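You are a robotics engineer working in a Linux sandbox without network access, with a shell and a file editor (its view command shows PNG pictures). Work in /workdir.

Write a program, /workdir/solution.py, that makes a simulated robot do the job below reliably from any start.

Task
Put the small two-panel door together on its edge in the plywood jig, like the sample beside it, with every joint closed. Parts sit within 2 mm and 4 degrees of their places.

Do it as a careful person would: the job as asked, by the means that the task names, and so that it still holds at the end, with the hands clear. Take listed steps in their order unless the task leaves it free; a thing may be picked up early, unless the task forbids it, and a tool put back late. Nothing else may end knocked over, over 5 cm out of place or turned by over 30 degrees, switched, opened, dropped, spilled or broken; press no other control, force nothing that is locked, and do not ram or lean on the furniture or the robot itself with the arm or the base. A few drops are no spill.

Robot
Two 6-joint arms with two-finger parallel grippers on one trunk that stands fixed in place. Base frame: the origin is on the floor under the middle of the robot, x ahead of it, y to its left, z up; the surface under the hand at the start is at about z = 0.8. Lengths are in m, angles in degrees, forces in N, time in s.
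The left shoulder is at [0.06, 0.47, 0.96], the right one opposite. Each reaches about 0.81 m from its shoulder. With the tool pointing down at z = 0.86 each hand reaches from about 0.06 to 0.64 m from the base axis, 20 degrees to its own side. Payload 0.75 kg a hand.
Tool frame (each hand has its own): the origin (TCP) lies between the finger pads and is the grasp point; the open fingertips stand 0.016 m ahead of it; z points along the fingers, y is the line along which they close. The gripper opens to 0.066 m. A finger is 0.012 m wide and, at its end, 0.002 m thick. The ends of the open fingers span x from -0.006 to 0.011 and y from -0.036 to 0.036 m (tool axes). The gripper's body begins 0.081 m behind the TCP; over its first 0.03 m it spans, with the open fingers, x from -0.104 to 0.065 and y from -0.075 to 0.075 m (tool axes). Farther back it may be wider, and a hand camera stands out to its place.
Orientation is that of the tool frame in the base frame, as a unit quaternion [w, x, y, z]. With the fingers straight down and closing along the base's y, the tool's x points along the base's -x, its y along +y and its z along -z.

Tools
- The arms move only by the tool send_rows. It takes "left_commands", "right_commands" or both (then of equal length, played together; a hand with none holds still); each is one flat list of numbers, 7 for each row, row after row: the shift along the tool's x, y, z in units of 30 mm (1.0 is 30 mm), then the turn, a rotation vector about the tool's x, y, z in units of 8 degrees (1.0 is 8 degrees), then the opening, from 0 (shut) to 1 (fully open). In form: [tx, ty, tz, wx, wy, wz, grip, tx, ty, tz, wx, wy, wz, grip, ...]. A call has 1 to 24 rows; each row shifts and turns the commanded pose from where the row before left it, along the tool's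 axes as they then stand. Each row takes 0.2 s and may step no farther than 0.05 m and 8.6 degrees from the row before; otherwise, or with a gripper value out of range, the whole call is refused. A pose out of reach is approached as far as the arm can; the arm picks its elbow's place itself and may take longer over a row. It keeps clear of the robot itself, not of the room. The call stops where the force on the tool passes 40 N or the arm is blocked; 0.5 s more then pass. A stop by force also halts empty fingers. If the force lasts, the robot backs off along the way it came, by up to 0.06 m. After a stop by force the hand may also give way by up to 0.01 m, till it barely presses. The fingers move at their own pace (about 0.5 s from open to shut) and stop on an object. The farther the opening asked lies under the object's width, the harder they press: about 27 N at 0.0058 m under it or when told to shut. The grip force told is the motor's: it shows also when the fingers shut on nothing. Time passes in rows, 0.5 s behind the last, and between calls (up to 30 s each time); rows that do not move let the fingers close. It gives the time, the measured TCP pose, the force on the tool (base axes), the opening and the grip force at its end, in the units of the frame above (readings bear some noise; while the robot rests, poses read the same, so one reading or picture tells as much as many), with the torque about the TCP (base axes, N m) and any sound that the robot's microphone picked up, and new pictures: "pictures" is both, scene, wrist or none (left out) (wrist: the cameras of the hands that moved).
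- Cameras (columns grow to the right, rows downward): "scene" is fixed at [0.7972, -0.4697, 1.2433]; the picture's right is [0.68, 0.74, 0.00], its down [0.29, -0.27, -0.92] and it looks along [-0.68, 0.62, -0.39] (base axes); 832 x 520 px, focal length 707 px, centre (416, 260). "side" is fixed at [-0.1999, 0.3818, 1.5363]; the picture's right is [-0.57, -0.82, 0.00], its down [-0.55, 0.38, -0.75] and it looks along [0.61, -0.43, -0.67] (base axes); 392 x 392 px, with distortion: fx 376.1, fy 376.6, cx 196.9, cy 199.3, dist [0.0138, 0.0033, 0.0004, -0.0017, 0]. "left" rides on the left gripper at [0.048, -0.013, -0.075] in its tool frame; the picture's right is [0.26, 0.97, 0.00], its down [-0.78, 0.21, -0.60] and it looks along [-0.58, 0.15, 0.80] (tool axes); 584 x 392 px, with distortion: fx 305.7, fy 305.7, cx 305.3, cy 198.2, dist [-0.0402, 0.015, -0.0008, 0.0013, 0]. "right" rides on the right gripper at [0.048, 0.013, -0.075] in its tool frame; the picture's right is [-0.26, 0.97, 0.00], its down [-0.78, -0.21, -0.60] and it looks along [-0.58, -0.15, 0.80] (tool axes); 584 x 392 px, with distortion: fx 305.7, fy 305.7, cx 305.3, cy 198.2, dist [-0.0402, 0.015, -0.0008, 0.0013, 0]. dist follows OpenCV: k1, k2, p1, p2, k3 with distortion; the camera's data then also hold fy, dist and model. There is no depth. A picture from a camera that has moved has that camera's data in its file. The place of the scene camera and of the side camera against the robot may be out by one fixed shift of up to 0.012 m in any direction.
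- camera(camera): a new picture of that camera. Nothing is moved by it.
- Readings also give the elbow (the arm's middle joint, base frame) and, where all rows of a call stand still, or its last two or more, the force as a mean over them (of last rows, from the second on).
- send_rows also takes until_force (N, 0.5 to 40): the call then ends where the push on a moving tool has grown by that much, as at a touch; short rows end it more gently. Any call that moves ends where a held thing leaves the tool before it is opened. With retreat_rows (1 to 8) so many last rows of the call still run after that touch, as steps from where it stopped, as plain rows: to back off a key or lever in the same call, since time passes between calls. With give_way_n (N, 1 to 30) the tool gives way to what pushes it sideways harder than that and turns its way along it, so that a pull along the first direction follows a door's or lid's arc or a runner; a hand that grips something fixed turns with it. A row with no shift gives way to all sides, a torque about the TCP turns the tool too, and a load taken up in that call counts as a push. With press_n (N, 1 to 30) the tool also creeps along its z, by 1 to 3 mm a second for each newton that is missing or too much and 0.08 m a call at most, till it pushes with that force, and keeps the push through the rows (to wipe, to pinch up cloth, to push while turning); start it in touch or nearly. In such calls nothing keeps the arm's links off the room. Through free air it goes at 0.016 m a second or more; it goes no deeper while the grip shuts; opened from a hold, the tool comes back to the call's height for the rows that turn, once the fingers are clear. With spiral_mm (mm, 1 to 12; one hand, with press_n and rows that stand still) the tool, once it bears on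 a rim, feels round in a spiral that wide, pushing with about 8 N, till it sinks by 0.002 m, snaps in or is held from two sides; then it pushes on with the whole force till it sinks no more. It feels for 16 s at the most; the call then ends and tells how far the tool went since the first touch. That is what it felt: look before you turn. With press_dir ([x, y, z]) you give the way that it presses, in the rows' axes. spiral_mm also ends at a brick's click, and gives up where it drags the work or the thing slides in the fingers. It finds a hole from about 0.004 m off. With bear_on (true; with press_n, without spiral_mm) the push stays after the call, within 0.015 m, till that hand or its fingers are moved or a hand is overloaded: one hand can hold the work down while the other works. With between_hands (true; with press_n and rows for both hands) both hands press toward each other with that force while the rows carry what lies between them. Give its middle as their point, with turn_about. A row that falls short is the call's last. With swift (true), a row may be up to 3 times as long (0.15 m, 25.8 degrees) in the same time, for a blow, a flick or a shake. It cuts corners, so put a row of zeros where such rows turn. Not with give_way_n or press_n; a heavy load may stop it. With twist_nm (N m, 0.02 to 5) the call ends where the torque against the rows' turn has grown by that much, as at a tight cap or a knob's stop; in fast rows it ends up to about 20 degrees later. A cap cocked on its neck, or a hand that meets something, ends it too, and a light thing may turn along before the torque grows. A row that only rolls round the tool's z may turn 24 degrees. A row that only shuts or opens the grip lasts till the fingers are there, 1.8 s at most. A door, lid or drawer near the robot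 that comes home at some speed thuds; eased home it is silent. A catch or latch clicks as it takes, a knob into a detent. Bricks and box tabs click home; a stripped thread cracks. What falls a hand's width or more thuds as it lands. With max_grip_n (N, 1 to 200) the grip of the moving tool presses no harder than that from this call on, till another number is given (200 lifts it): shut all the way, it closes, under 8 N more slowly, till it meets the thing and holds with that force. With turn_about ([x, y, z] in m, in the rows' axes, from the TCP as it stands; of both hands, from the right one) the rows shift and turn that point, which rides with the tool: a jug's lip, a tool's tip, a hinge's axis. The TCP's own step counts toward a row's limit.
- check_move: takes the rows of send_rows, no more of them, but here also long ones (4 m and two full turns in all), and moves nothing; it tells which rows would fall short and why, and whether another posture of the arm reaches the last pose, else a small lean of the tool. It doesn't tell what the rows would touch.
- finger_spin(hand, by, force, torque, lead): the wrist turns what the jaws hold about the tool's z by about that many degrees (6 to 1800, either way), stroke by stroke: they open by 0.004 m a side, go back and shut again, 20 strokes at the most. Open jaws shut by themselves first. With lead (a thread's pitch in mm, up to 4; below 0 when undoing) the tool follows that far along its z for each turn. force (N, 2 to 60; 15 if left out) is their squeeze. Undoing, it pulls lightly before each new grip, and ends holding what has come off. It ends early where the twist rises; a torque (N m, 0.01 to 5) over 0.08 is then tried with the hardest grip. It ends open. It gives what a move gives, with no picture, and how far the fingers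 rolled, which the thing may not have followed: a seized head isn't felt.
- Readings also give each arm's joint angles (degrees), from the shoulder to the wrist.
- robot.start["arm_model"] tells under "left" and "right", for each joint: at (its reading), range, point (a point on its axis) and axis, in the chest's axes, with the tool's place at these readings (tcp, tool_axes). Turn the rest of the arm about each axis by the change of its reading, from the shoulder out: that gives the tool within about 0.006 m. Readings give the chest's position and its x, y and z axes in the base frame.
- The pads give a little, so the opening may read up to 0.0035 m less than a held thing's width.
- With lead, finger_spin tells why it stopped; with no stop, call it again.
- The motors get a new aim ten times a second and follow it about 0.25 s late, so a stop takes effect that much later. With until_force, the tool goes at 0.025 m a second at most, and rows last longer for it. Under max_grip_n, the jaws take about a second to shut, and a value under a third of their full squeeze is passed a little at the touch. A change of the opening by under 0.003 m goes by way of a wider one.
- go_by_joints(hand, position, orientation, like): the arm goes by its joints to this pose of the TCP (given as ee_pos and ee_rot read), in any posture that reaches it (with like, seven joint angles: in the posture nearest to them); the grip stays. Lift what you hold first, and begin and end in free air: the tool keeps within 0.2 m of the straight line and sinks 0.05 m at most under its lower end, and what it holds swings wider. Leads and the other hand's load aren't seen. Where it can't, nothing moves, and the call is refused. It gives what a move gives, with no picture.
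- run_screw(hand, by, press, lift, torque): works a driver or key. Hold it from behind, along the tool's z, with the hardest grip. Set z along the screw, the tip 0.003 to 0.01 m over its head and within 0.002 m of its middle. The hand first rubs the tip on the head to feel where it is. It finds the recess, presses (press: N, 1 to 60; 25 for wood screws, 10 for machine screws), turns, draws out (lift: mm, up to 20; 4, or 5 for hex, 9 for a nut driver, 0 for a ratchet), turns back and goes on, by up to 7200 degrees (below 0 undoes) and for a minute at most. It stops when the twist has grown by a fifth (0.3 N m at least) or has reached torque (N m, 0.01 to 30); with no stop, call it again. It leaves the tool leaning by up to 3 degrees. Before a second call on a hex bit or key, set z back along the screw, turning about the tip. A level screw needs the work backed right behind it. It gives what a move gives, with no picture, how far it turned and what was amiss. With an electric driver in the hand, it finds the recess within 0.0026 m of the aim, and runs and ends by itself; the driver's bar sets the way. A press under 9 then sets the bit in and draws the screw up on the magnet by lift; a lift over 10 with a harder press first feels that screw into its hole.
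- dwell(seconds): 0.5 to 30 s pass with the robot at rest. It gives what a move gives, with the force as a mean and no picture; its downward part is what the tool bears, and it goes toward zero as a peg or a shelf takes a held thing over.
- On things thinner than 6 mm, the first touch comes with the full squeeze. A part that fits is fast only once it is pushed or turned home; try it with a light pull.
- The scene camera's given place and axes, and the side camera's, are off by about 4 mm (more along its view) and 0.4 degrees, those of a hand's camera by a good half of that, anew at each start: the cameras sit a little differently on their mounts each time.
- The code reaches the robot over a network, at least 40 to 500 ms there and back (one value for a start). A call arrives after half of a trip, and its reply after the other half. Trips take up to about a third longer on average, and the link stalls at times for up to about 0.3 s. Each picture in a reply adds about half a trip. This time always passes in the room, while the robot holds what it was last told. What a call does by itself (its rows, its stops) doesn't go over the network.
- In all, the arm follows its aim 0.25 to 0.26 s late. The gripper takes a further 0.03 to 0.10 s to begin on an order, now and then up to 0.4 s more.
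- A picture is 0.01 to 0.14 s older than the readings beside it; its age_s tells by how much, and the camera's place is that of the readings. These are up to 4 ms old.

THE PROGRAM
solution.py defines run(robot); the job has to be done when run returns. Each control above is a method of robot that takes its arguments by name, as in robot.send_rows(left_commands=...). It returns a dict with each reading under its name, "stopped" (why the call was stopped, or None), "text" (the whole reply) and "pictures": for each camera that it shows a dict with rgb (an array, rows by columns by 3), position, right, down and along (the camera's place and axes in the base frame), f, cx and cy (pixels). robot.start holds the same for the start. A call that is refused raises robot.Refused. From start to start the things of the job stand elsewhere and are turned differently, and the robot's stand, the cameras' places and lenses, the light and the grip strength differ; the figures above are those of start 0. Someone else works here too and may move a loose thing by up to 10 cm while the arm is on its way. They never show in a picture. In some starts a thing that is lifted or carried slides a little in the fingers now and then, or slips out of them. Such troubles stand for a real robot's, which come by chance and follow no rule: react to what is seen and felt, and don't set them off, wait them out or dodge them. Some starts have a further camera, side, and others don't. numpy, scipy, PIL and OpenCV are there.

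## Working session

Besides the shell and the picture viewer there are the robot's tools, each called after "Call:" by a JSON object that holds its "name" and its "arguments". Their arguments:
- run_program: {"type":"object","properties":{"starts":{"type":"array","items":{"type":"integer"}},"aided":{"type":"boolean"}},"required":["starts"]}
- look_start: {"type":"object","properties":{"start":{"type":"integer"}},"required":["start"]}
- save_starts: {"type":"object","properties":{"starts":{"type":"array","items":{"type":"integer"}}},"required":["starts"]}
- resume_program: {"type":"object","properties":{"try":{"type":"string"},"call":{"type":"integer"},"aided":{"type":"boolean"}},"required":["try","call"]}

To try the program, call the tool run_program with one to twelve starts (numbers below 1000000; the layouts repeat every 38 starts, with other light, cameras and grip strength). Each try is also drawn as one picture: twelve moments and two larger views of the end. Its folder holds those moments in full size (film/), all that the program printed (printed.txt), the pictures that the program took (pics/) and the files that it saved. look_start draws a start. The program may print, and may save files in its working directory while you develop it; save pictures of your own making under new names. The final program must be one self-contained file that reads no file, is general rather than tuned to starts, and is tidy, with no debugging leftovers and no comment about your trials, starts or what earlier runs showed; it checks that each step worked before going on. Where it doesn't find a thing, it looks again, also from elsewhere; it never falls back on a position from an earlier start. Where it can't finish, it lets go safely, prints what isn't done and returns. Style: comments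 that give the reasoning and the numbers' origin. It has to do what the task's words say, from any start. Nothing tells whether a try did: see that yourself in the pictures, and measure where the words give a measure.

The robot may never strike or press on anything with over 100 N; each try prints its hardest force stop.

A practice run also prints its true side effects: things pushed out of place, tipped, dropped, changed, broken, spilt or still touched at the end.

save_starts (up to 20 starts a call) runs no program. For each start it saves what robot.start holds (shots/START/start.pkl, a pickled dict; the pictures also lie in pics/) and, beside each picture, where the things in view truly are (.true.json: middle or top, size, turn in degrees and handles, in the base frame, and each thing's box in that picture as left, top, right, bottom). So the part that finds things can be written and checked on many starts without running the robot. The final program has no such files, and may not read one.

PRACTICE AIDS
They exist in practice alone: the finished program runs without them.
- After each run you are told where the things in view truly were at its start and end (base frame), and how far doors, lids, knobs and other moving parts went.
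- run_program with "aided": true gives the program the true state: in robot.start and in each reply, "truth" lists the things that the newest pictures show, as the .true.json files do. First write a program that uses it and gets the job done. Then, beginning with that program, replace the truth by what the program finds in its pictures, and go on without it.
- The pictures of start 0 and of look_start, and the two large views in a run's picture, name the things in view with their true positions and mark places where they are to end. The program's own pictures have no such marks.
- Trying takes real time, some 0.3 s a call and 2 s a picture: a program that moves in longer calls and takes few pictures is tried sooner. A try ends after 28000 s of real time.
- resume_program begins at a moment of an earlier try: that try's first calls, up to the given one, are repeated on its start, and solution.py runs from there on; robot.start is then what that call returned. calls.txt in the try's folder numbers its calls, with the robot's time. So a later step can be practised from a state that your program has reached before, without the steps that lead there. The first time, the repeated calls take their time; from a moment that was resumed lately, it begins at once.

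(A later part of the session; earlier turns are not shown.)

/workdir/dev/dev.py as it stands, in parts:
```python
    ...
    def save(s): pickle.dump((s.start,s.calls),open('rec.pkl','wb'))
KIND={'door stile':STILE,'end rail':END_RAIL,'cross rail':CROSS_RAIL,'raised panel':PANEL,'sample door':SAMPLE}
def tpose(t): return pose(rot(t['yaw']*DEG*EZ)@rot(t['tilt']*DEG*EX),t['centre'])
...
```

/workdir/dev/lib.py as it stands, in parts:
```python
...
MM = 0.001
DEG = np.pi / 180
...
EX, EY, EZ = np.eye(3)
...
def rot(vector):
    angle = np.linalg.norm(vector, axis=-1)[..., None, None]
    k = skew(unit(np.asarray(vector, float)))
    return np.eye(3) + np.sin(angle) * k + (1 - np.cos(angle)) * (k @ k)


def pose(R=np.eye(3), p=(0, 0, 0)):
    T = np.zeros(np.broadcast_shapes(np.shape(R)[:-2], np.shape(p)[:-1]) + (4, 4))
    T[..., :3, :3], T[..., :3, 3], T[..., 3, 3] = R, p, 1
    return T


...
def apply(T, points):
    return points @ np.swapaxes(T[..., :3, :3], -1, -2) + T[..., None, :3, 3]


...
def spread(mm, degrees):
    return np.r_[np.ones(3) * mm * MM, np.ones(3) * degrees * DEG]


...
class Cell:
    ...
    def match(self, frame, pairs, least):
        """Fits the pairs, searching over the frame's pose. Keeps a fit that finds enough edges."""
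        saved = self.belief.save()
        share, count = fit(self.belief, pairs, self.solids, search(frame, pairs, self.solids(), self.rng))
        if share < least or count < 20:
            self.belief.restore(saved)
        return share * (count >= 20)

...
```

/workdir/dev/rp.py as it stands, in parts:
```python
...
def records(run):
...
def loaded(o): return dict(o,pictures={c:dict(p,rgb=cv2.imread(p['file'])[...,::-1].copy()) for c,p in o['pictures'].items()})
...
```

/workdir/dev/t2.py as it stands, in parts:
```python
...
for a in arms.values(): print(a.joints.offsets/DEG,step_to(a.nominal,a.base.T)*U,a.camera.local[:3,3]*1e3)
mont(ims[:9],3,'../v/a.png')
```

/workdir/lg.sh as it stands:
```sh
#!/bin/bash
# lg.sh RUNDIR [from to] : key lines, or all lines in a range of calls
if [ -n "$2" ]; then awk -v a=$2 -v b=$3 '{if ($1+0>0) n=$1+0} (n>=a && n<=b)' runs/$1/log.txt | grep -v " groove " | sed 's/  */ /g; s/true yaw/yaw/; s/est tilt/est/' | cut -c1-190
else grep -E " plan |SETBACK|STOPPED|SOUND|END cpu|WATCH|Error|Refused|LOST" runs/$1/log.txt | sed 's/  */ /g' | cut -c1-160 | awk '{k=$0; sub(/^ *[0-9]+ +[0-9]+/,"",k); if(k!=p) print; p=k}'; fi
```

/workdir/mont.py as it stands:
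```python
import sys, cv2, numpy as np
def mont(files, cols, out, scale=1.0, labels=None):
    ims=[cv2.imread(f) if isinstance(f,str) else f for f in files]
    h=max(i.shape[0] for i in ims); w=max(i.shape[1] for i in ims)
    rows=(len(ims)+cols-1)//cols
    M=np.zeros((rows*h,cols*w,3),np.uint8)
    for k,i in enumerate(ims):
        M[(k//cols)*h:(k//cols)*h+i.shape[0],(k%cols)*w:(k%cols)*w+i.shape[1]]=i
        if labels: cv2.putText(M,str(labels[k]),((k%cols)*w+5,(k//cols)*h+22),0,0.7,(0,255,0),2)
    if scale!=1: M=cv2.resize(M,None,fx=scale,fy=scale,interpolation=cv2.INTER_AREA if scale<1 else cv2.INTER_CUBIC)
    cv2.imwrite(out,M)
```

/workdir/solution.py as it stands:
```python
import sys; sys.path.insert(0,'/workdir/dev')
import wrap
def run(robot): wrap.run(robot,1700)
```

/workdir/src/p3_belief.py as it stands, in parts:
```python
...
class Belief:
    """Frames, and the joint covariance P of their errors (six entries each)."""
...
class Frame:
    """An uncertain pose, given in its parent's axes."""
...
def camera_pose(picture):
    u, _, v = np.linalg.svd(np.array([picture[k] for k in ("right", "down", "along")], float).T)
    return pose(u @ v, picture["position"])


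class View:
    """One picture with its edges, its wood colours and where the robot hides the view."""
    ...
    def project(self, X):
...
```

View /workdir/v/a.png

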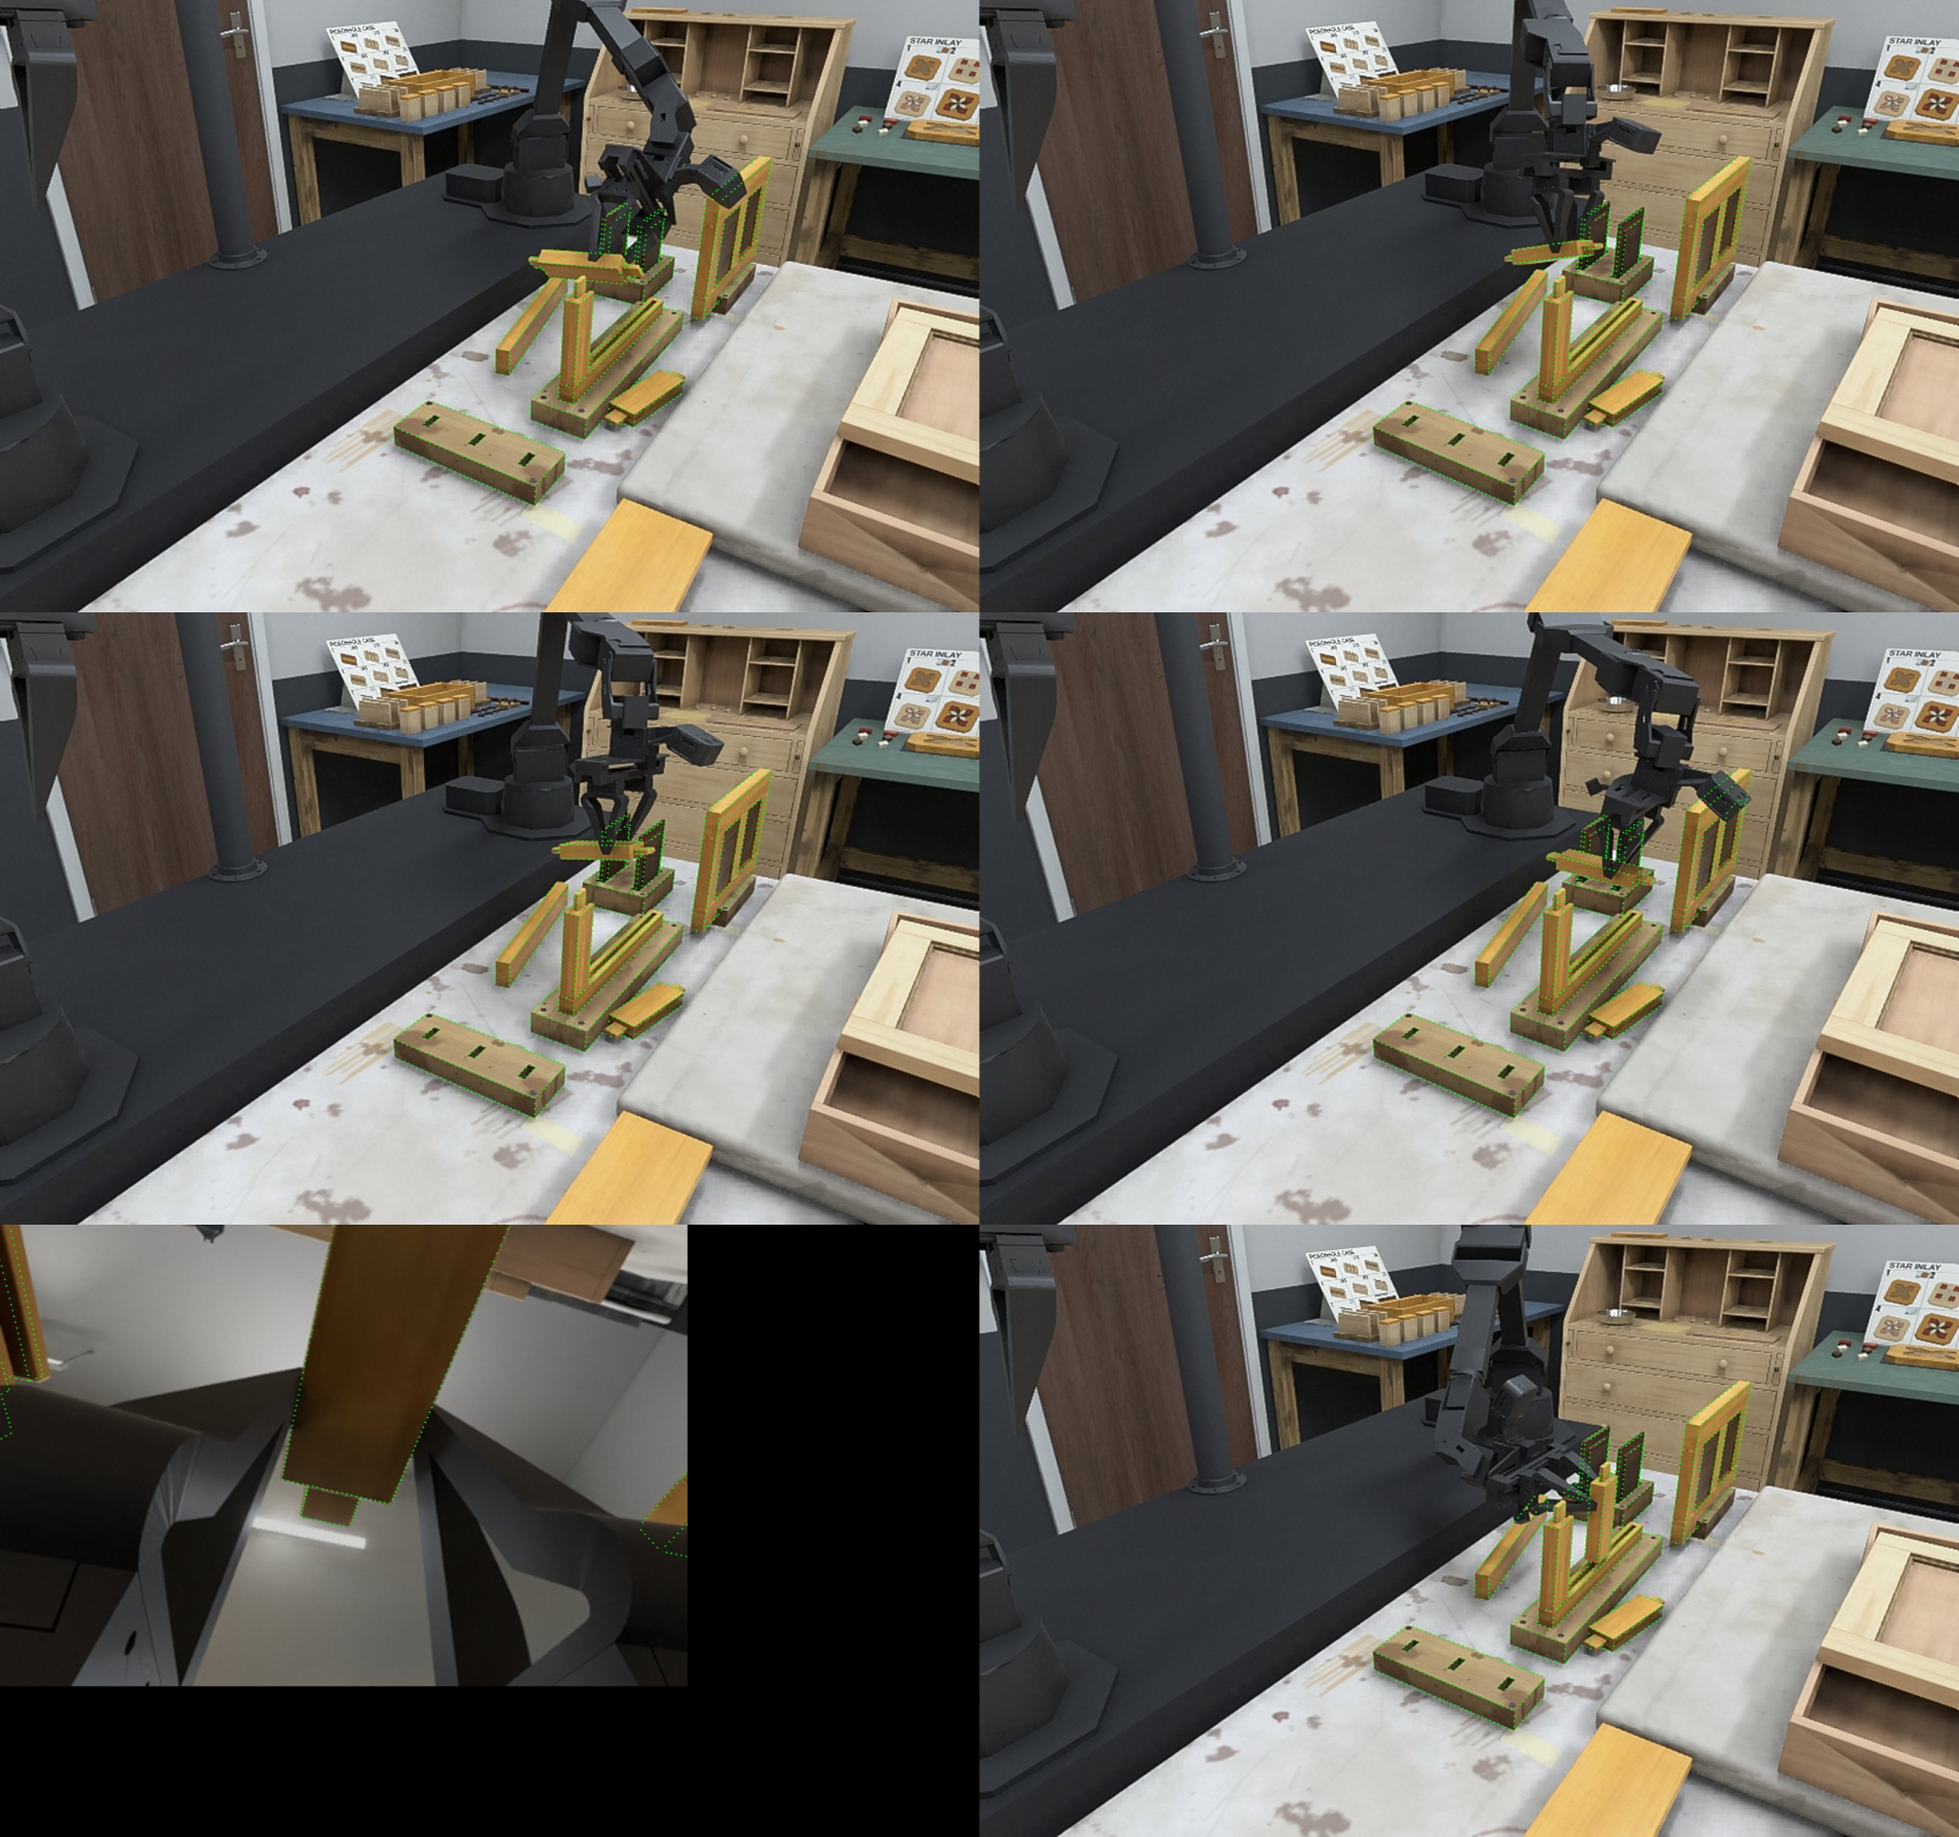

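```bash
cd /workdir; cat > dev/gs.py <<'EOF'
import glob,re,sys,numpy as np
rows=[]
for f in sorted(g for r in sys.argv[1:] for g in glob.glob(f'/workdir/runs/{r}_start*/log.txt')):
    for l in open(f):
        m=re.match(r'\s*(\d+)\s+\d+ groove (\w+)#\d+ (-?1) (\w+) (\S+) (\S+) (\S+) (\d+) TRUE (.*) yaw (\S+) tilt (\S+) axis \[(.*)\]',l)
        if not m: continue
        n,nm,side,cam,w,r,room,cnt,tn,yaw,tilt,ax=m.groups(); ax=np.array(ax.split(),float); yaw=np.radians(float(yaw)); tilt=float(tilt)
        if tn=='cross rail': g=1
        elif nm=='rail':
            d=ax[:2]@[np.cos(yaw),np.sin(yaw)]
            if abs(d)<.5: continue
            g=int(d>0)
        else:
            if 45<tilt<135: continue
            g=int(ax[2]*np.cos(np.radians(tilt))>0)
        rows.append((g,float(w),float(r),float(room),int(cnt),cam=='scene',nm=='rail',int(f.split('start')[1].split('/')[0]),int(n)))
R=np.array(rows); e=[0,.5,.6,.7,.75,.8,.85,.9,.93,.96,1,1.05,1.3,9]; print(' '*22,np.array(e[1:]))
np.set_printoptions(linewidth=200,formatter={'int':lambda v:'%4d'%v})
for lo,hi in((2.3,3),(3,3.6),(3.6,5),(5,99)):
  for room in(0,1):
    for g in(1,0):
        k=(R[:,0]==g)&(R[:,1]>lo)&(R[:,1]<=hi)&((R[:,3]>.9)==room)&(R[:,6]==1); print('w%.1f room%d groove%d    '%(lo,room,g),np.histogram(R[k,2],e)[0])
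np.set_printoptions(suppress=True,precision=2)
print(R[(R[:,1]>2.8)&(((R[:,0]==0)&(R[:,2]<.88))|((R[:,0]==1)&(R[:,2]>.88)))][:50])
EOF
python dev/gs.py 019 020; cd dev; python - <<'EOF'
from rp import *
r=records('020_start53')
for n in range(165,184): o=r[n][2]; print(n,o.get('left_finger_gap'),o.get('left_grasp_force'),o.get('left_ee_pos'),[ (t['centre'],t['yaw'],t['tilt']) for t in o.get('truth') or [] if t['name']=='raised panel'][:2])
EOF
```

```text
                       [0.5  0.6  0.7  0.75 0.8  0.85 0.9  0.93 0.96 1.   1.05 1.3  9.  ]
w2.3 room0 groove1     [   0    1    3    0    1    0    1    4    2    1    0    1    0]
w2.3 room0 groove0     [   0    0    0    0    1    2    0    0    0    0    2    5    0]
w2.3 room1 groove1     [  40   28   14   11    6    8    2    4    2    3    1    0    0]
w2.3 room1 groove0     [   0    0    0    0    2    0    0    1    1    2   12   24    0]
w3.0 room0 groove1     [   0    0    0    2    1    0    0    0    0    0    0    0    0]
w3.0 room0 groove0     [   0    0    0    0    0    0    0    0    2    0    1    5    0]
w3.0 room1 groove1     [  33   13   14    7    4    2    2    0    0    0    0    2    2]
w3.0 room1 groove0     [   0    0    0    0    0    0    1    0    0   10   18   17    0]
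w3.6 room0 groove1     [   0    1    5    2    3    0    0    0    1    0    0    0    0]
w3.6 room0 groove0     [   0    0    0    0    0    0    0    0    0    0    0    3    0]
w3.6 room1 groove1     [ 128   17   27   11    0    4    1    0    0    0    2    0    0]
w3.6 room1 groove0     [   0    0    0    0    0    0    0    1    0   14   56   74    0]
w5.0 room0 groove1     [   0    0    0    0    0    0    0    0    0    0    5    0    0]
w5.0 room0 groove0     [   0    0    0    0    0    0    0    0    0    0    0    1    0]
w5.0 room1 groove1     [ 132   29    5    0    0    1    0    1    0    0    1    0    0]
w5.0 room1 groove0     [   0    0    0    0    0    0    0    0    0   36   51   56    0]
[[  1.     2.88   0.97   0.17   6.     0.     1.    39.    15.  ]
 [  1.     4.06   0.95   0.4    5.     0.     1.    39.    37.  ]
 [  1.     3.99   1.03   1.     5.     0.     1.    40.    17.  ]
 [  1.     2.95   0.93   0.8    5.     0.     1.    42.    16.  ]
 [  1.     2.87   0.97   1.     7.     0.     1.    43.    15.  ]
 [  0.     2.85   0.84   0.     7.     0.     1.    46.    56.  ]
 [  1.     4.42   1.01   1.     4.     0.     1.    47.    15.  ]
 [  1.     2.86   0.91   0.5   12.     0.     1.    47.    15.  ]
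 [  1.     2.96   0.91   0.55  11.     0.     1.    47.    15.  ]
 [  1.     3.21   0.9    1.    10.     0.     1.    48.    15.  ]
 [  1.     3.52   2.21   1.    15.     1.     1.    49.    14.  ]
 [  1.     3.5    2.43   1.    15.     1.     1.    49.    80.  ]
 [  1.     2.94   0.91   0.5    4.     0.     1.    52.    17.  ]
 [  0.     3.32   0.86   0.93  15.     0.     1.    53.    16.  ]
 [  0.     2.94   0.79   1.     9.     0.     1.    53.    16.  ]
 [  1.     2.87   0.91   1.    15.     1.     1.    53.   141.  ]
 [  1.     2.82   1.03   1.    11.     1.     1.    53.   143.  ]
 [  1.     3.21   0.91   1.    15.     1.     0.    55.    14.  ]
 [  1.     3.21   0.91   1.    15.     1.     0.    55.    16.  ]
 [  1.     6.29   1.05   1.     6.     0.     1.    57.    15.  ]
 [  1.     6.1    0.92   1.     5.     0.     1.    57.   194.  ]
 [  1.     2.96   0.95   1.    15.     0.     1.    58.    16.  ]
 [  1.     3.51   1.05   1.    15.     1.     1.    60.   353.  ]
 [  1.     3.51   1.05   1.    15.     1.     1.    60.   353.  ]
 [  1.     5.19   1.01   0.8   15.     1.     1.    61.    15.  ]
 [  1.     5.23   1.01   0.8   15.     1.     1.    61.    65.  ]
 [  1.     5.17   1.01   0.8   15.     1.     1.    61.   113.  ]
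 [  1.     5.19   1.02   0.8   15.     1.     1.    61.   129.  ]
 [  1.     5.12   1.02   0.79  14.     1.     1.    61.   130.  ]]
165 0.0219 0.0 [0.279, 0.3132, 0.9356] [([0.282, 0.32, 0.861], -90.0, 0), ([0.338, 0.32, 0.861], -90.0, 0)]
166 0.0219 0.0 [0.2794, 0.315, 0.9009] [([0.282, 0.32, 0.861], -90.0, 0), ([0.338, 0.32, 0.861], -90.0, 0)]
167 0.012 33.3 [0.2797, 0.3147, 0.9009] [([0.283, 0.32, 0.862], -90.0, 1), ([0.338, 0.32, 0.861], -90.0, 0)]
168 0.0051 32.8 [0.2784, 0.314, 0.9446] [([0.283, 0.32, 0.879], -90.0, 0), ([0.338, 0.32, 0.861], -90.0, 0)]
169 0.0051 32.6 [0.3978, 0.1223, 1.08] [([0.402, 0.112, 1.016], -89.0, 14), ([0.338, 0.32, 0.861], -90.0, 0)]
170 0.0051 33.1 [0.3976, 0.122, 1.0801] [([0.402, 0.112, 1.016], -89.0, 14), ([0.338, 0.32, 0.861], -90.0, 0)]
171 0.0051 33.0 [0.3976, 0.1219, 1.0802] [([0.402, 0.111, 1.016], -89.0, 14), ([0.338, 0.32, 0.861], -90.0, 0)]
172 0.0051 33.0 [0.3976, 0.1219, 1.0802] [([0.402, 0.111, 1.016], -89.0, 14), ([0.338, 0.32, 0.861], -90.0, 0)]
173 0.0051 33.6 [0.3976, 0.1218, 1.0803] [([0.402, 0.111, 1.016], -89.0, 14), ([0.338, 0.32, 0.861], -90.0, 0)]
174 0.0051 32.8 [0.3976, 0.1218, 1.0803] [([0.402, 0.111, 1.016], -89.0, 14), ([0.338, 0.32, 0.861], -90.0, 0)]
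175 0.0051 32.8 [0.3973, 0.1231, 1.0904] [([0.402, 0.113, 1.026], -89.0, 14), ([0.338, 0.32, 0.861], -90.0, 0)]
176 0.0051 32.9 [0.3974, 0.1229, 1.0909] [([0.402, 0.113, 1.027], -89.0, 14), ([0.338, 0.32, 0.861], -90.0, 0)]
177 0.0051 33.3 [0.3976, 0.1227, 1.0914] [([0.402, 0.112, 1.027], -89.0, 14), ([0.338, 0.32, 0.861], -90.0, 0)]
178 0.0051 33.5 [0.3977, 0.1214, 1.0795] [([0.403, 0.111, 1.015], -89.0, 15), ([0.338, 0.32, 0.861], -90.0, 0)]
179 0.0051 33.2 [0.3977, 0.1215, 1.0799] [([0.403, 0.111, 1.016], -89.0, 15), ([0.338, 0.32, 0.861], -90.0, 0)]
180 0.0051 33.0 [0.3976, 0.1216, 1.0805] [([0.403, 0.111, 1.016], -89.0, 15), ([0.338, 0.32, 0.861], -90.0, 0)]
181 0.0051 33.3 [0.3976, 0.1216, 1.0805] [([0.403, 0.111, 1.016], -89.0, 15), ([0.338, 0.32, 0.861], -90.0, 0)]
182 0.0051 32.9 [0.3982, 0.1221, 1.0983] [([0.403, 0.111, 1.034], -89.0, 14), ([0.338, 0.32, 0.861], -90.0, 0)]
183 0.0051 32.5 [0.398, 0.1222, 1.0987] [([0.403, 0.112, 1.034], -89.0, 14), ([0.338, 0.32, 0.861], -90.0, 0)]
```

```bash
cd /workdir/dev; python - <<'EOF'
from rp import *
import numpy as np,glob
for run in sorted(os.path.basename(p) for p in glob.glob('../runs/0[12][09]_start*')):
    if not os.path.exists(f'../runs/{run}/rec.pkl') or run<'019': continue
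    r=records(run); carries=0; last={}
    for n in range(1,len(r)):
        nm,kw,o=r[n]
        for s in('left','right'):
            if s+'_commands' not in kw: continue
            g=o[s+'_finger_gap']; held=kw[s+'_commands'][-1]==0
            if held and s not in last: last[s]=(n,o['t'],np.array(o[s+'_ee_pos']),g); carries+=1
            if held and s in last and (abs(g-last[s][3])>.002 or o['stopped']) :
                print(run,n,s,'calls since',n-last[s][0],'dt %.1f'%(o['t']-last[s][1]),'rows',len(kw[s+'_commands'])//7,(o['stopped'] or '')[11:18],'moved',((np.array(o[s+'_ee_pos'])-last[s][2])*1000).round(),'gap',last[s][3],g); last[s]=last[s][:3]+(g,)
            if not held: last.pop(s,None)
    print(run,'carries',carries,'grip',max(x[2].get('left_grasp_force',0) for x in r),max(x[2].get('right_grasp_force',0) for x in r))
EOF
```

```text
019_start38 carries 8 grip 23.9 23.5
019_start39 22 right calls since 2 dt 8.0 rows 17 row 17  moved [ 37. -37. 112.] gap 0.0173 0.0
019_start39 163 right calls since 2 dt 5.5 rows 18 row 7 ( moved [ -2.  13. 173.] gap 0.0173 0.0
019_start39 carries 9 grip 28.6 28.6
019_start40 carries 8 grip 26.4 26.6
019_start41 64 right calls since 1 dt 2.2 rows 9 row 8 ( moved [ 0.  1. 45.] gap 0.0329 0.0
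019_start41 carries 8 grip 32.5 32.5
019_start42 carries 8 grip 27.7 27.8
019_start43 carries 9 grip 23.8 23.7
019_start44 carries 8 grip 26.6 26.9
019_start45 99 right calls since 1 dt 2.8 rows 9 row 9 ( moved [-3.  0. 44.] gap 0.033 0.0
019_start45 carries 8 grip 33.5 33.6
019_start46 41 right calls since 2 dt 5.7 rows 16 row 8 ( moved [ 46.  94. 162.] gap 0.033 0.0
019_start46 carries 9 grip 28.9 28.7
019_start47 carries 8 grip 28.6 28.6
019_start48 carries 8 grip 24.6 24.7
019_start49 carries 10 grip 28.7 28.9
020_start50 56 right calls since 2 dt 7.6 rows 19 row 18  moved [100.  44. 220.] gap 0.0331 0.0
020_start50 169 left calls since 1 dt 2.7 rows 9 row 9 ( moved [-1.  0. 45.] gap 0.0122 0.0
020_start50 334 right calls since 3 dt 10.9 rows 15 row 15  moved [-118.  358.   37.] gap 0.0173 0.0
020_start50 carries 11 grip 33.7 33.6
020_start51 carries 8 grip 32.6 32.7
020_start52 carries 8 grip 33.7 33.7
020_start53 168 left calls since 1 dt 2.5 rows 9  moved [-1. -1. 44.] gap 0.012 0.0051
020_start53 244 left calls since 1 dt 2.3 rows 9 row 9 ( moved [ 0. -0. 46.] gap 0.012 0.0
020_start53 carries 8 grip 33.8 33.4
020_start54 carries 9 grip 22.5 22.7
020_start55 carries 9 grip 30.7 30.9
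020_start56 carries 8 grip 24.6 24.9
020_start57 carries 8 grip 27.7 27.5
020_start58 carries 7 grip 0.2 33.8
020_start59 carries 9 grip 33.8 33.8
020_start60 carries 4 grip 0.3 26.7
020_start61 51 right calls since 1 dt 2.5 rows 9 row 9 ( moved [ 0. -0. 46.] gap 0.0339 0.0
020_start61 carries 10 grip 32.1 31.7
```

```bash
cd /workdir/dev; python - <<'EOF'
from dev import *
from rp import *
ims=[]
for run in('020_start60','020_start56','019_start49','020_start59'):
    r=records(run); st=loaded(r[0][2]); t=[t for t in st['truth'] if t['name']=='sample door'][0]['centre']; J=pose(rot(90*DEG*EZ),(t[0]-.045,t[1]-.3,.8))
    for cam in('scene','right'):
        p=st['pictures'][cam]; b=Belief(); v=View(p,Frame(b,camera_pose(p),spread(0,0)),[]); im=p['rgb'][...,::-1].copy()
        for y,c in((150,(0,255,0)),(175,(0,255,255)),(200,(0,0,255)),(225,(255,0,255)),(250,(255,0,0))):
            for u in v.project(apply(J,np.array([(x,y,0) for x in range(-600,500,20)])*MM)): cv2.circle(im,tuple(np.int32(u.clip(-9,2000))),1,c,-1)
        cv2.putText(im,'%s jig %.2f %.2f'%(run,*J[:2,3]),(5,20),0,.6,(0,255,0),2); ims.append(im)
mont(ims[::2],2,'../v/a.png',1)
EOF
```

```text
(no output)
```

View /workdir/v/a.png

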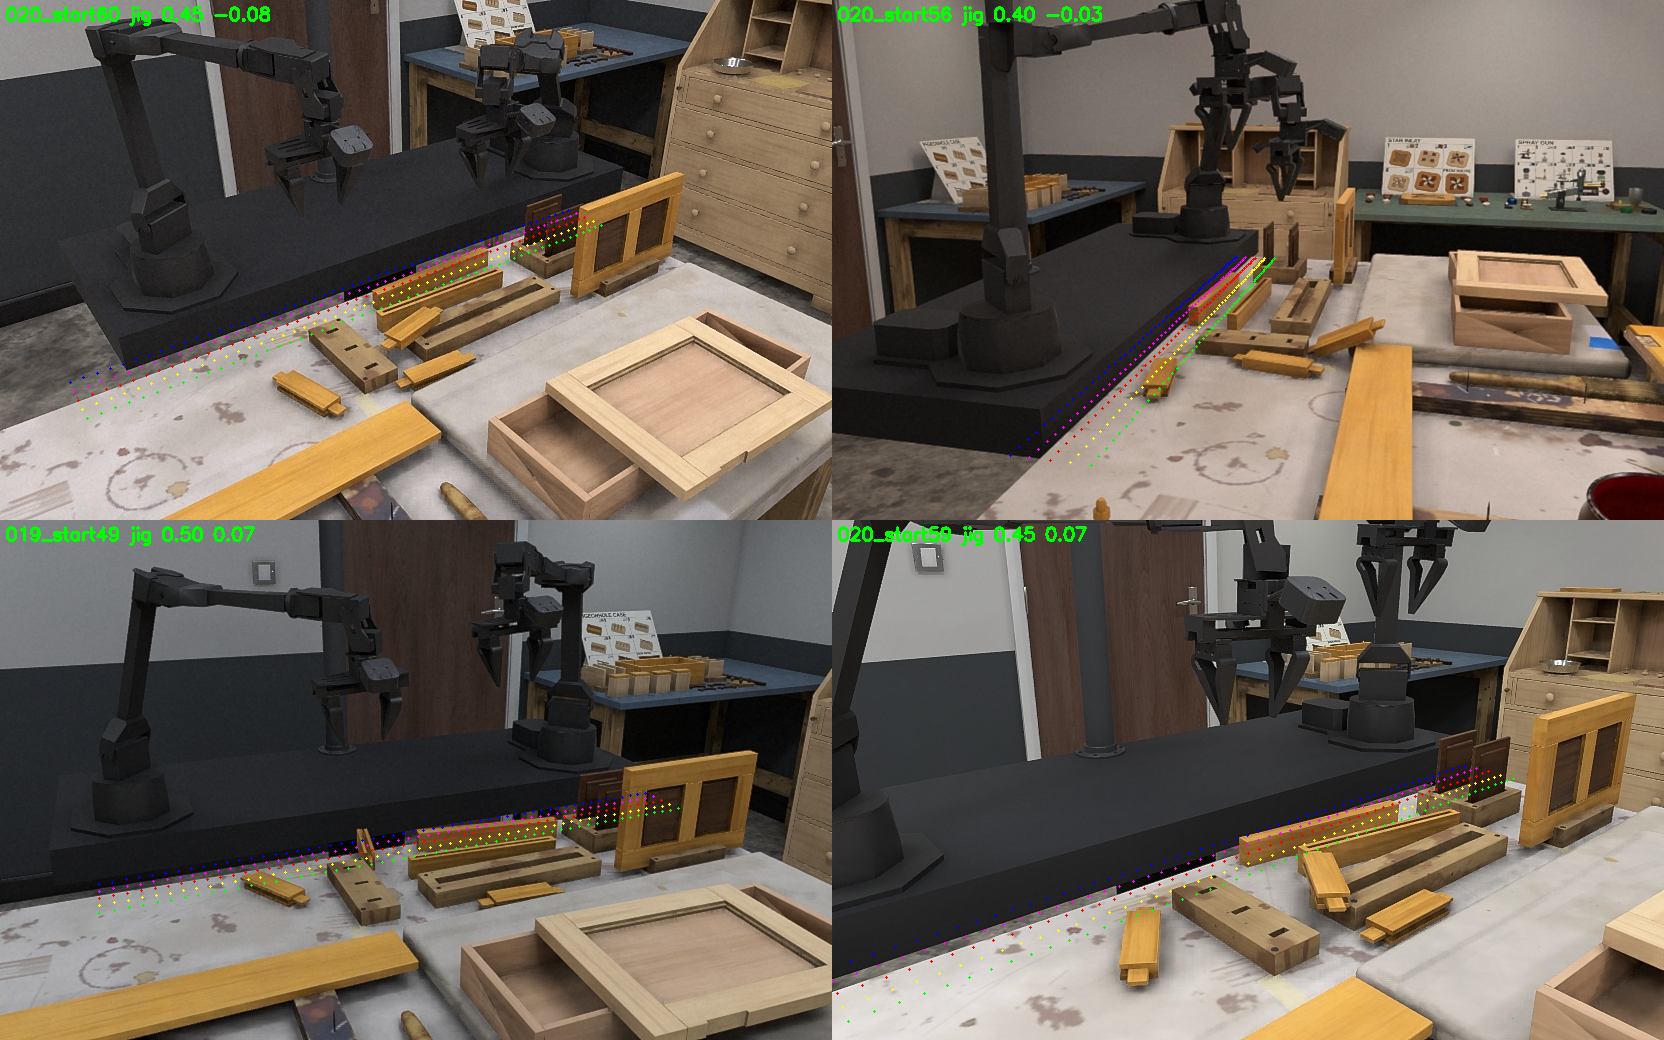

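```bash
cd /workdir; ./lg.sh 020_start55 | cut -c1-140; ./lg.sh 020_start57 | cut -c1-140; cd dev; python - <<'EOF'
from rp import *
import glob
for run in sorted(os.path.basename(p) for p in glob.glob('../runs/0[12][09]_start*')):
    if not os.path.exists(f'../runs/{run}/rec.pkl') or run<'019': continue
    for n,(nm,kw,o) in enumerate(records(run)):
        if 'out of reach' in o.get('text',''):
            s=[k for k in kw if 'comm' in k][0][:-9]; print(run,n,s,len(kw[s+'_commands'])//7,o[s+'_joint angles'],[l for l in o['text'].split('\n') if 'reach' in l])
EOF
```

```text
 14 62 plan bottom stile stile#33 0.73 left [] 
 30 106 plan cross rail rail#37 1.51 right [] 
 51 171 plan right rail rail#36 1.68 right [] 
 60 205 track stile#33 0.00/0.00/0.00 LOST col 1.00 at [-0.51 -0.66 29.59] rv [ 0.07 1.11 -179.95] ERR [-0.51 -0.66 0.59] true yaw -90.0 til
 71 231 plan left rail rail#35 3.95 right [] 
102 334 plan left panel panel#39 0.98 left [] 
114 378 track rail#35 0.00/0.00/0.00 LOST col 1.00 at [111.74 -1.06 96.58] rv [ -0.53 -0.18 -179.96] ERR [-0.26 -0.06 -0.42] true yaw -90.0 
129 413 plan right panel panel#38 4.32 left [] 
131 424 SETBACK the right arm was stopped (out of reach) 
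147 491 plan right panel panel#38 4.34 left [] 
182 596 plan top stile stile#34 0.48 left [] 
190 624 track rail#37 0.00/0.00/0.00 LOST col 1.00 at [ 0.23 -0.44 97.14] rv [ 0.43 179.71 -0.11] ERR [ 0.23 -0.44 0.14] true yaw -90.0 tilt
190 624 track rail#36 0.00/0.00/0.00 LOST col 1.00 at [-112.75 -0.62 96.97] rv [-0.04 0.11 -0.02] ERR [ 0.25 -0.62 -0.03] true yaw 90.0 tilt
197 642 track rail#37 0.53/0.53/0.58 LOST col 1.00 at [ 0.52 -1.5 97.56] rv [ -0.68 -179.9 -1.27] ERR [ 0.52 -1.5 0.56] true yaw -90.0 tilt 
197 642 track rail#36 0.00/0.00/0.00 LOST col 1.00 at [-112.97 -0.58 97.16] rv [-0.05 -0.24 0. ] ERR [0.03 0.42 0.16] true yaw 90.0 tilt 0 e
208 685 END cpu 44.93 
 15 58 plan bottom stile stile#33 0.56 left [] 
 58 152 plan cross rail rail#36 1.19 right [] 
 65 177 track rail#36 0.68/0.67/0.68 LOST col 1.00 at [-300.37 90.35 53.43] rv [ 24.76 116.23 117.59] ERR [-0.37 0.35 1.43] true yaw 69.0 ti
 84 226 plan cross rail rail#35 0.99 right [] 
135 351 SETBACK the rail does not go in 
194 522 plan cross rail rail#37 1.14 right [] 
202 545 track stile#33 0.00/0.00/0.00 LOST col 1.00 at [-0.77 -0.32 29.56] rv [-1.68 0.24 -0.29] ERR [ 0.23 -0.32 0.56] true yaw 90.0 tilt 0
210 558 plan left panel panel#39 0.50 left [] 
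221 594 track rail#36 0.00/0.00/0.00 LOST col 1.00 at [-113.5 0.39 96.98] rv [-179.96 0.04 0.09] ERR [-0.5 0.39 -0.02] true yaw 90.0 tilt 18
229 609 track rail#36 0.00/0.00/0.00 LOST col 1.00 at [-113.5 0.38 96.99] rv [-179.96 0.04 0.09] ERR [-0.5 0.38 -0.01] true yaw 90.0 tilt 18
237 624 track rail#36 0.00/0.00/0.00 LOST col 1.00 at [-113.5 0.38 96.99] rv [-179.96 0.05 0.09] ERR [-0.5 0.38 -0.01] true yaw 90.0 tilt 18
239 629 track rail#36 0.00/0.00/0.00 LOST col 1.00 at [-113.51 0.37 96.99] rv [-179.96 0.05 0.09] ERR [-0.51 0.37 -0.01] true yaw 90.0 tilt 
254 657 plan right panel panel#38 2.07 left [] 
267 703 track rail#37 0.00/0.00/0.00 LOST col 0.79 at [-0.47 -0.41 97.27] rv [179.48 0. 0.17] ERR [ 0.53 -0.41 0.27] true yaw 90.0 tilt 0 es
282 732 plan top stile stile#34 0.26 left [] 
293 768 track rail#36 0.00/0.00/0.00 LOST col 1.00 at [-113.52 0.2 96.96] rv [-179.81 0.28 0.1 ] ERR [-0.52 0.2 -0.04] true yaw 90.0 tilt 18
296 776 track rail#36 0.00/0.00/0.00 LOST col 1.00 at [-113.52 0.2 96.95] rv [-179.81 0.28 0.1 ] ERR [-0.52 0.2 -0.05] true yaw 90.0 tilt 18
296 776 track rail#37 0.64/0.67/0.73 LOST col 0.94 at [-0.47 -0.48 97.19] rv [179.62 0.2 0.52] ERR [0.53 0.52 0.19] true yaw 90.0 tilt 0 est
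300 784 track rail#36 0.00/0.00/0.00 LOST col 1.00 at [-113.52 0.19 96.96] rv [-179.81 0.28 0.1 ] ERR [-0.52 0.19 -0.04] true yaw 90.0 tilt 
306 795 track rail#36 0.00/0.00/0.00 LOST col 1.00 at [-113.52 0.18 96.96] rv [-179.8 0.28 0.1 ] ERR [ 0.48 0.18 -0.04] true yaw 90.0 tilt 1
306 795 track rail#37 0.62/0.68/0.62 LOST col 0.93 at [-0.42 -0.53 97.55] rv [-179.7 0.75 -0.26] ERR [0.58 0.47 0.55] true yaw 90.0 tilt 0 e
317 831 END cpu 57.95 
019_start46 89 left 17 [-20.0, -50.7, 0.0, 89.5, 1.4, 104.6, -24.2] ["left hand out of reach, approached as far as the arm can: row 8 (row 8: the arm can't take that pose from this posture; short by 0.022 m and 4.0 degrees)"]
020_start55 131 right 22 [31.5, -53.8, 0.0, 91.5, -43.0, 125.8, 13.0] ['right hand out of reach, approached as far as the arm can: row 13 (row 13: joint 5 at its end (1 is at the shoulder); short by 0.018 m and 4.0 degrees)']
```

```bash
cd /workdir; ls; wc -l src/*.py; cat ed.py; cat build.py; cat finalize.py; cat lg.sh
```

```text
__pycache__
build.py
crop.py
dev
dev_solution.py
ed.py
finalize.py
lg.sh
mont.py
pics
runs
shots
solution.py
src
src_bak_0300
src_bak_0440
start0
v
   241 src/p1_geometry.py
    89 src/p2_body.py
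   349 src/p3_belief.py
   193 src/p4_arm.py
   185 src/p5_cell.py
   109 src/p6_survey.py
   170 src/p7_detect.py
   152 src/p8_grasp.py
   298 src/p9_hands.py
   353 src/pa_job.py
  2139 total
def sub(f,*pairs):
    f='/workdir/src/'+[n for n in __import__('os').listdir('/workdir/src') if n.startswith(f)][0]; s=open(f).read()
    for a,b in zip(pairs[::2],pairs[1::2]):
        if isinstance(a,tuple):
            assert s.count(a[0])==1,(a[0],s.count(a[0])); i=s.index(a[0]); j=s.index(a[1],i) if a[1] else len(s); s=s[:i]+b+s[j:]
        else:
            assert s.count(a)==1,(a,s.count(a)); s=s.replace(a,b)
    open(f,'w').write(s)
"""build.py [parts...] -> concatenates src parts into dev/lib.py"""
import glob
src=''.join(open(f).read() for f in sorted(glob.glob('/workdir/src/p*.py')))
open('/workdir/dev/lib.py','w').write(src)
"""finalize.py [out] -> the self-contained program: src without its trace lines"""
import glob,re,sys,ast
src=''.join(open(f).read() for f in sorted(glob.glob('/workdir/src/p*.py')))
src=src.replace('\n\ndef trace(*words):\n    pass\n','')
src=''.join(l for l in src.splitlines(True) if not re.match(r'\s*trace\(',l))
assert 'trace' not in src
tree=ast.parse(src)
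# unused names
names=[n.id for n in ast.walk(tree) if isinstance(n,ast.Name) and isinstance(n.ctx,ast.Load)]+[n.attr for n in ast.walk(tree) if isinstance(n,ast.Attribute) and isinstance(n.ctx,ast.Load)]
for n in ast.walk(tree):
    if isinstance(n,(ast.FunctionDef,ast.ClassDef)) and n.name not in names and not n.name.startswith('__') and n.name!='run': print('unused def',n.name)
    if isinstance(n,ast.Name) and isinstance(n.ctx,ast.Store) and n.id not in names and n.id!='_': print('unused name',n.id,n.lineno)
    if isinstance(n,ast.Attribute) and isinstance(n.ctx,ast.Store) and n.attr not in names: print('unused attr',n.attr,n.lineno)
    if isinstance(n,ast.FunctionDef):
        loads={m.id for m in ast.walk(n) if isinstance(m,ast.Name) and isinstance(m.ctx,ast.Load)}
        for m in ast.walk(n):
            if isinstance(m,ast.Name) and isinstance(m.ctx,ast.Store) and m.id not in loads and m.id!='_': print('unused local',n.name,m.id)
        for a in n.args.args:
            if a.arg not in loads and a.arg!='self': print('unused arg',n.name,a.arg)
print(len(src.splitlines()),'lines, longest',max(map(len,src.splitlines())))
open(sys.argv[1] if len(sys.argv)>1 else '/workdir/solution.py','w').write(src)
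#!/bin/bash
# lg.sh RUNDIR [from to] : key lines, or all lines in a range of calls
if [ -n "$2" ]; then awk -v a=$2 -v b=$3 '{if ($1+0>0) n=$1+0} (n>=a && n<=b)' runs/$1/log.txt | grep -v " groove " | sed 's/  */ /g; s/true yaw/yaw/; s/est tilt/est/' | cut -c1-190
else grep -E " plan |SETBACK|STOPPED|SOUND|END cpu|WATCH|Error|Refused|LOST" runs/$1/log.txt | sed 's/  */ /g' | cut -c1-160 | awk '{k=$0; sub(/^ *[0-9]+ +[0-9]+/,"",k); if(k!=p) print; p=k}'; fi
```

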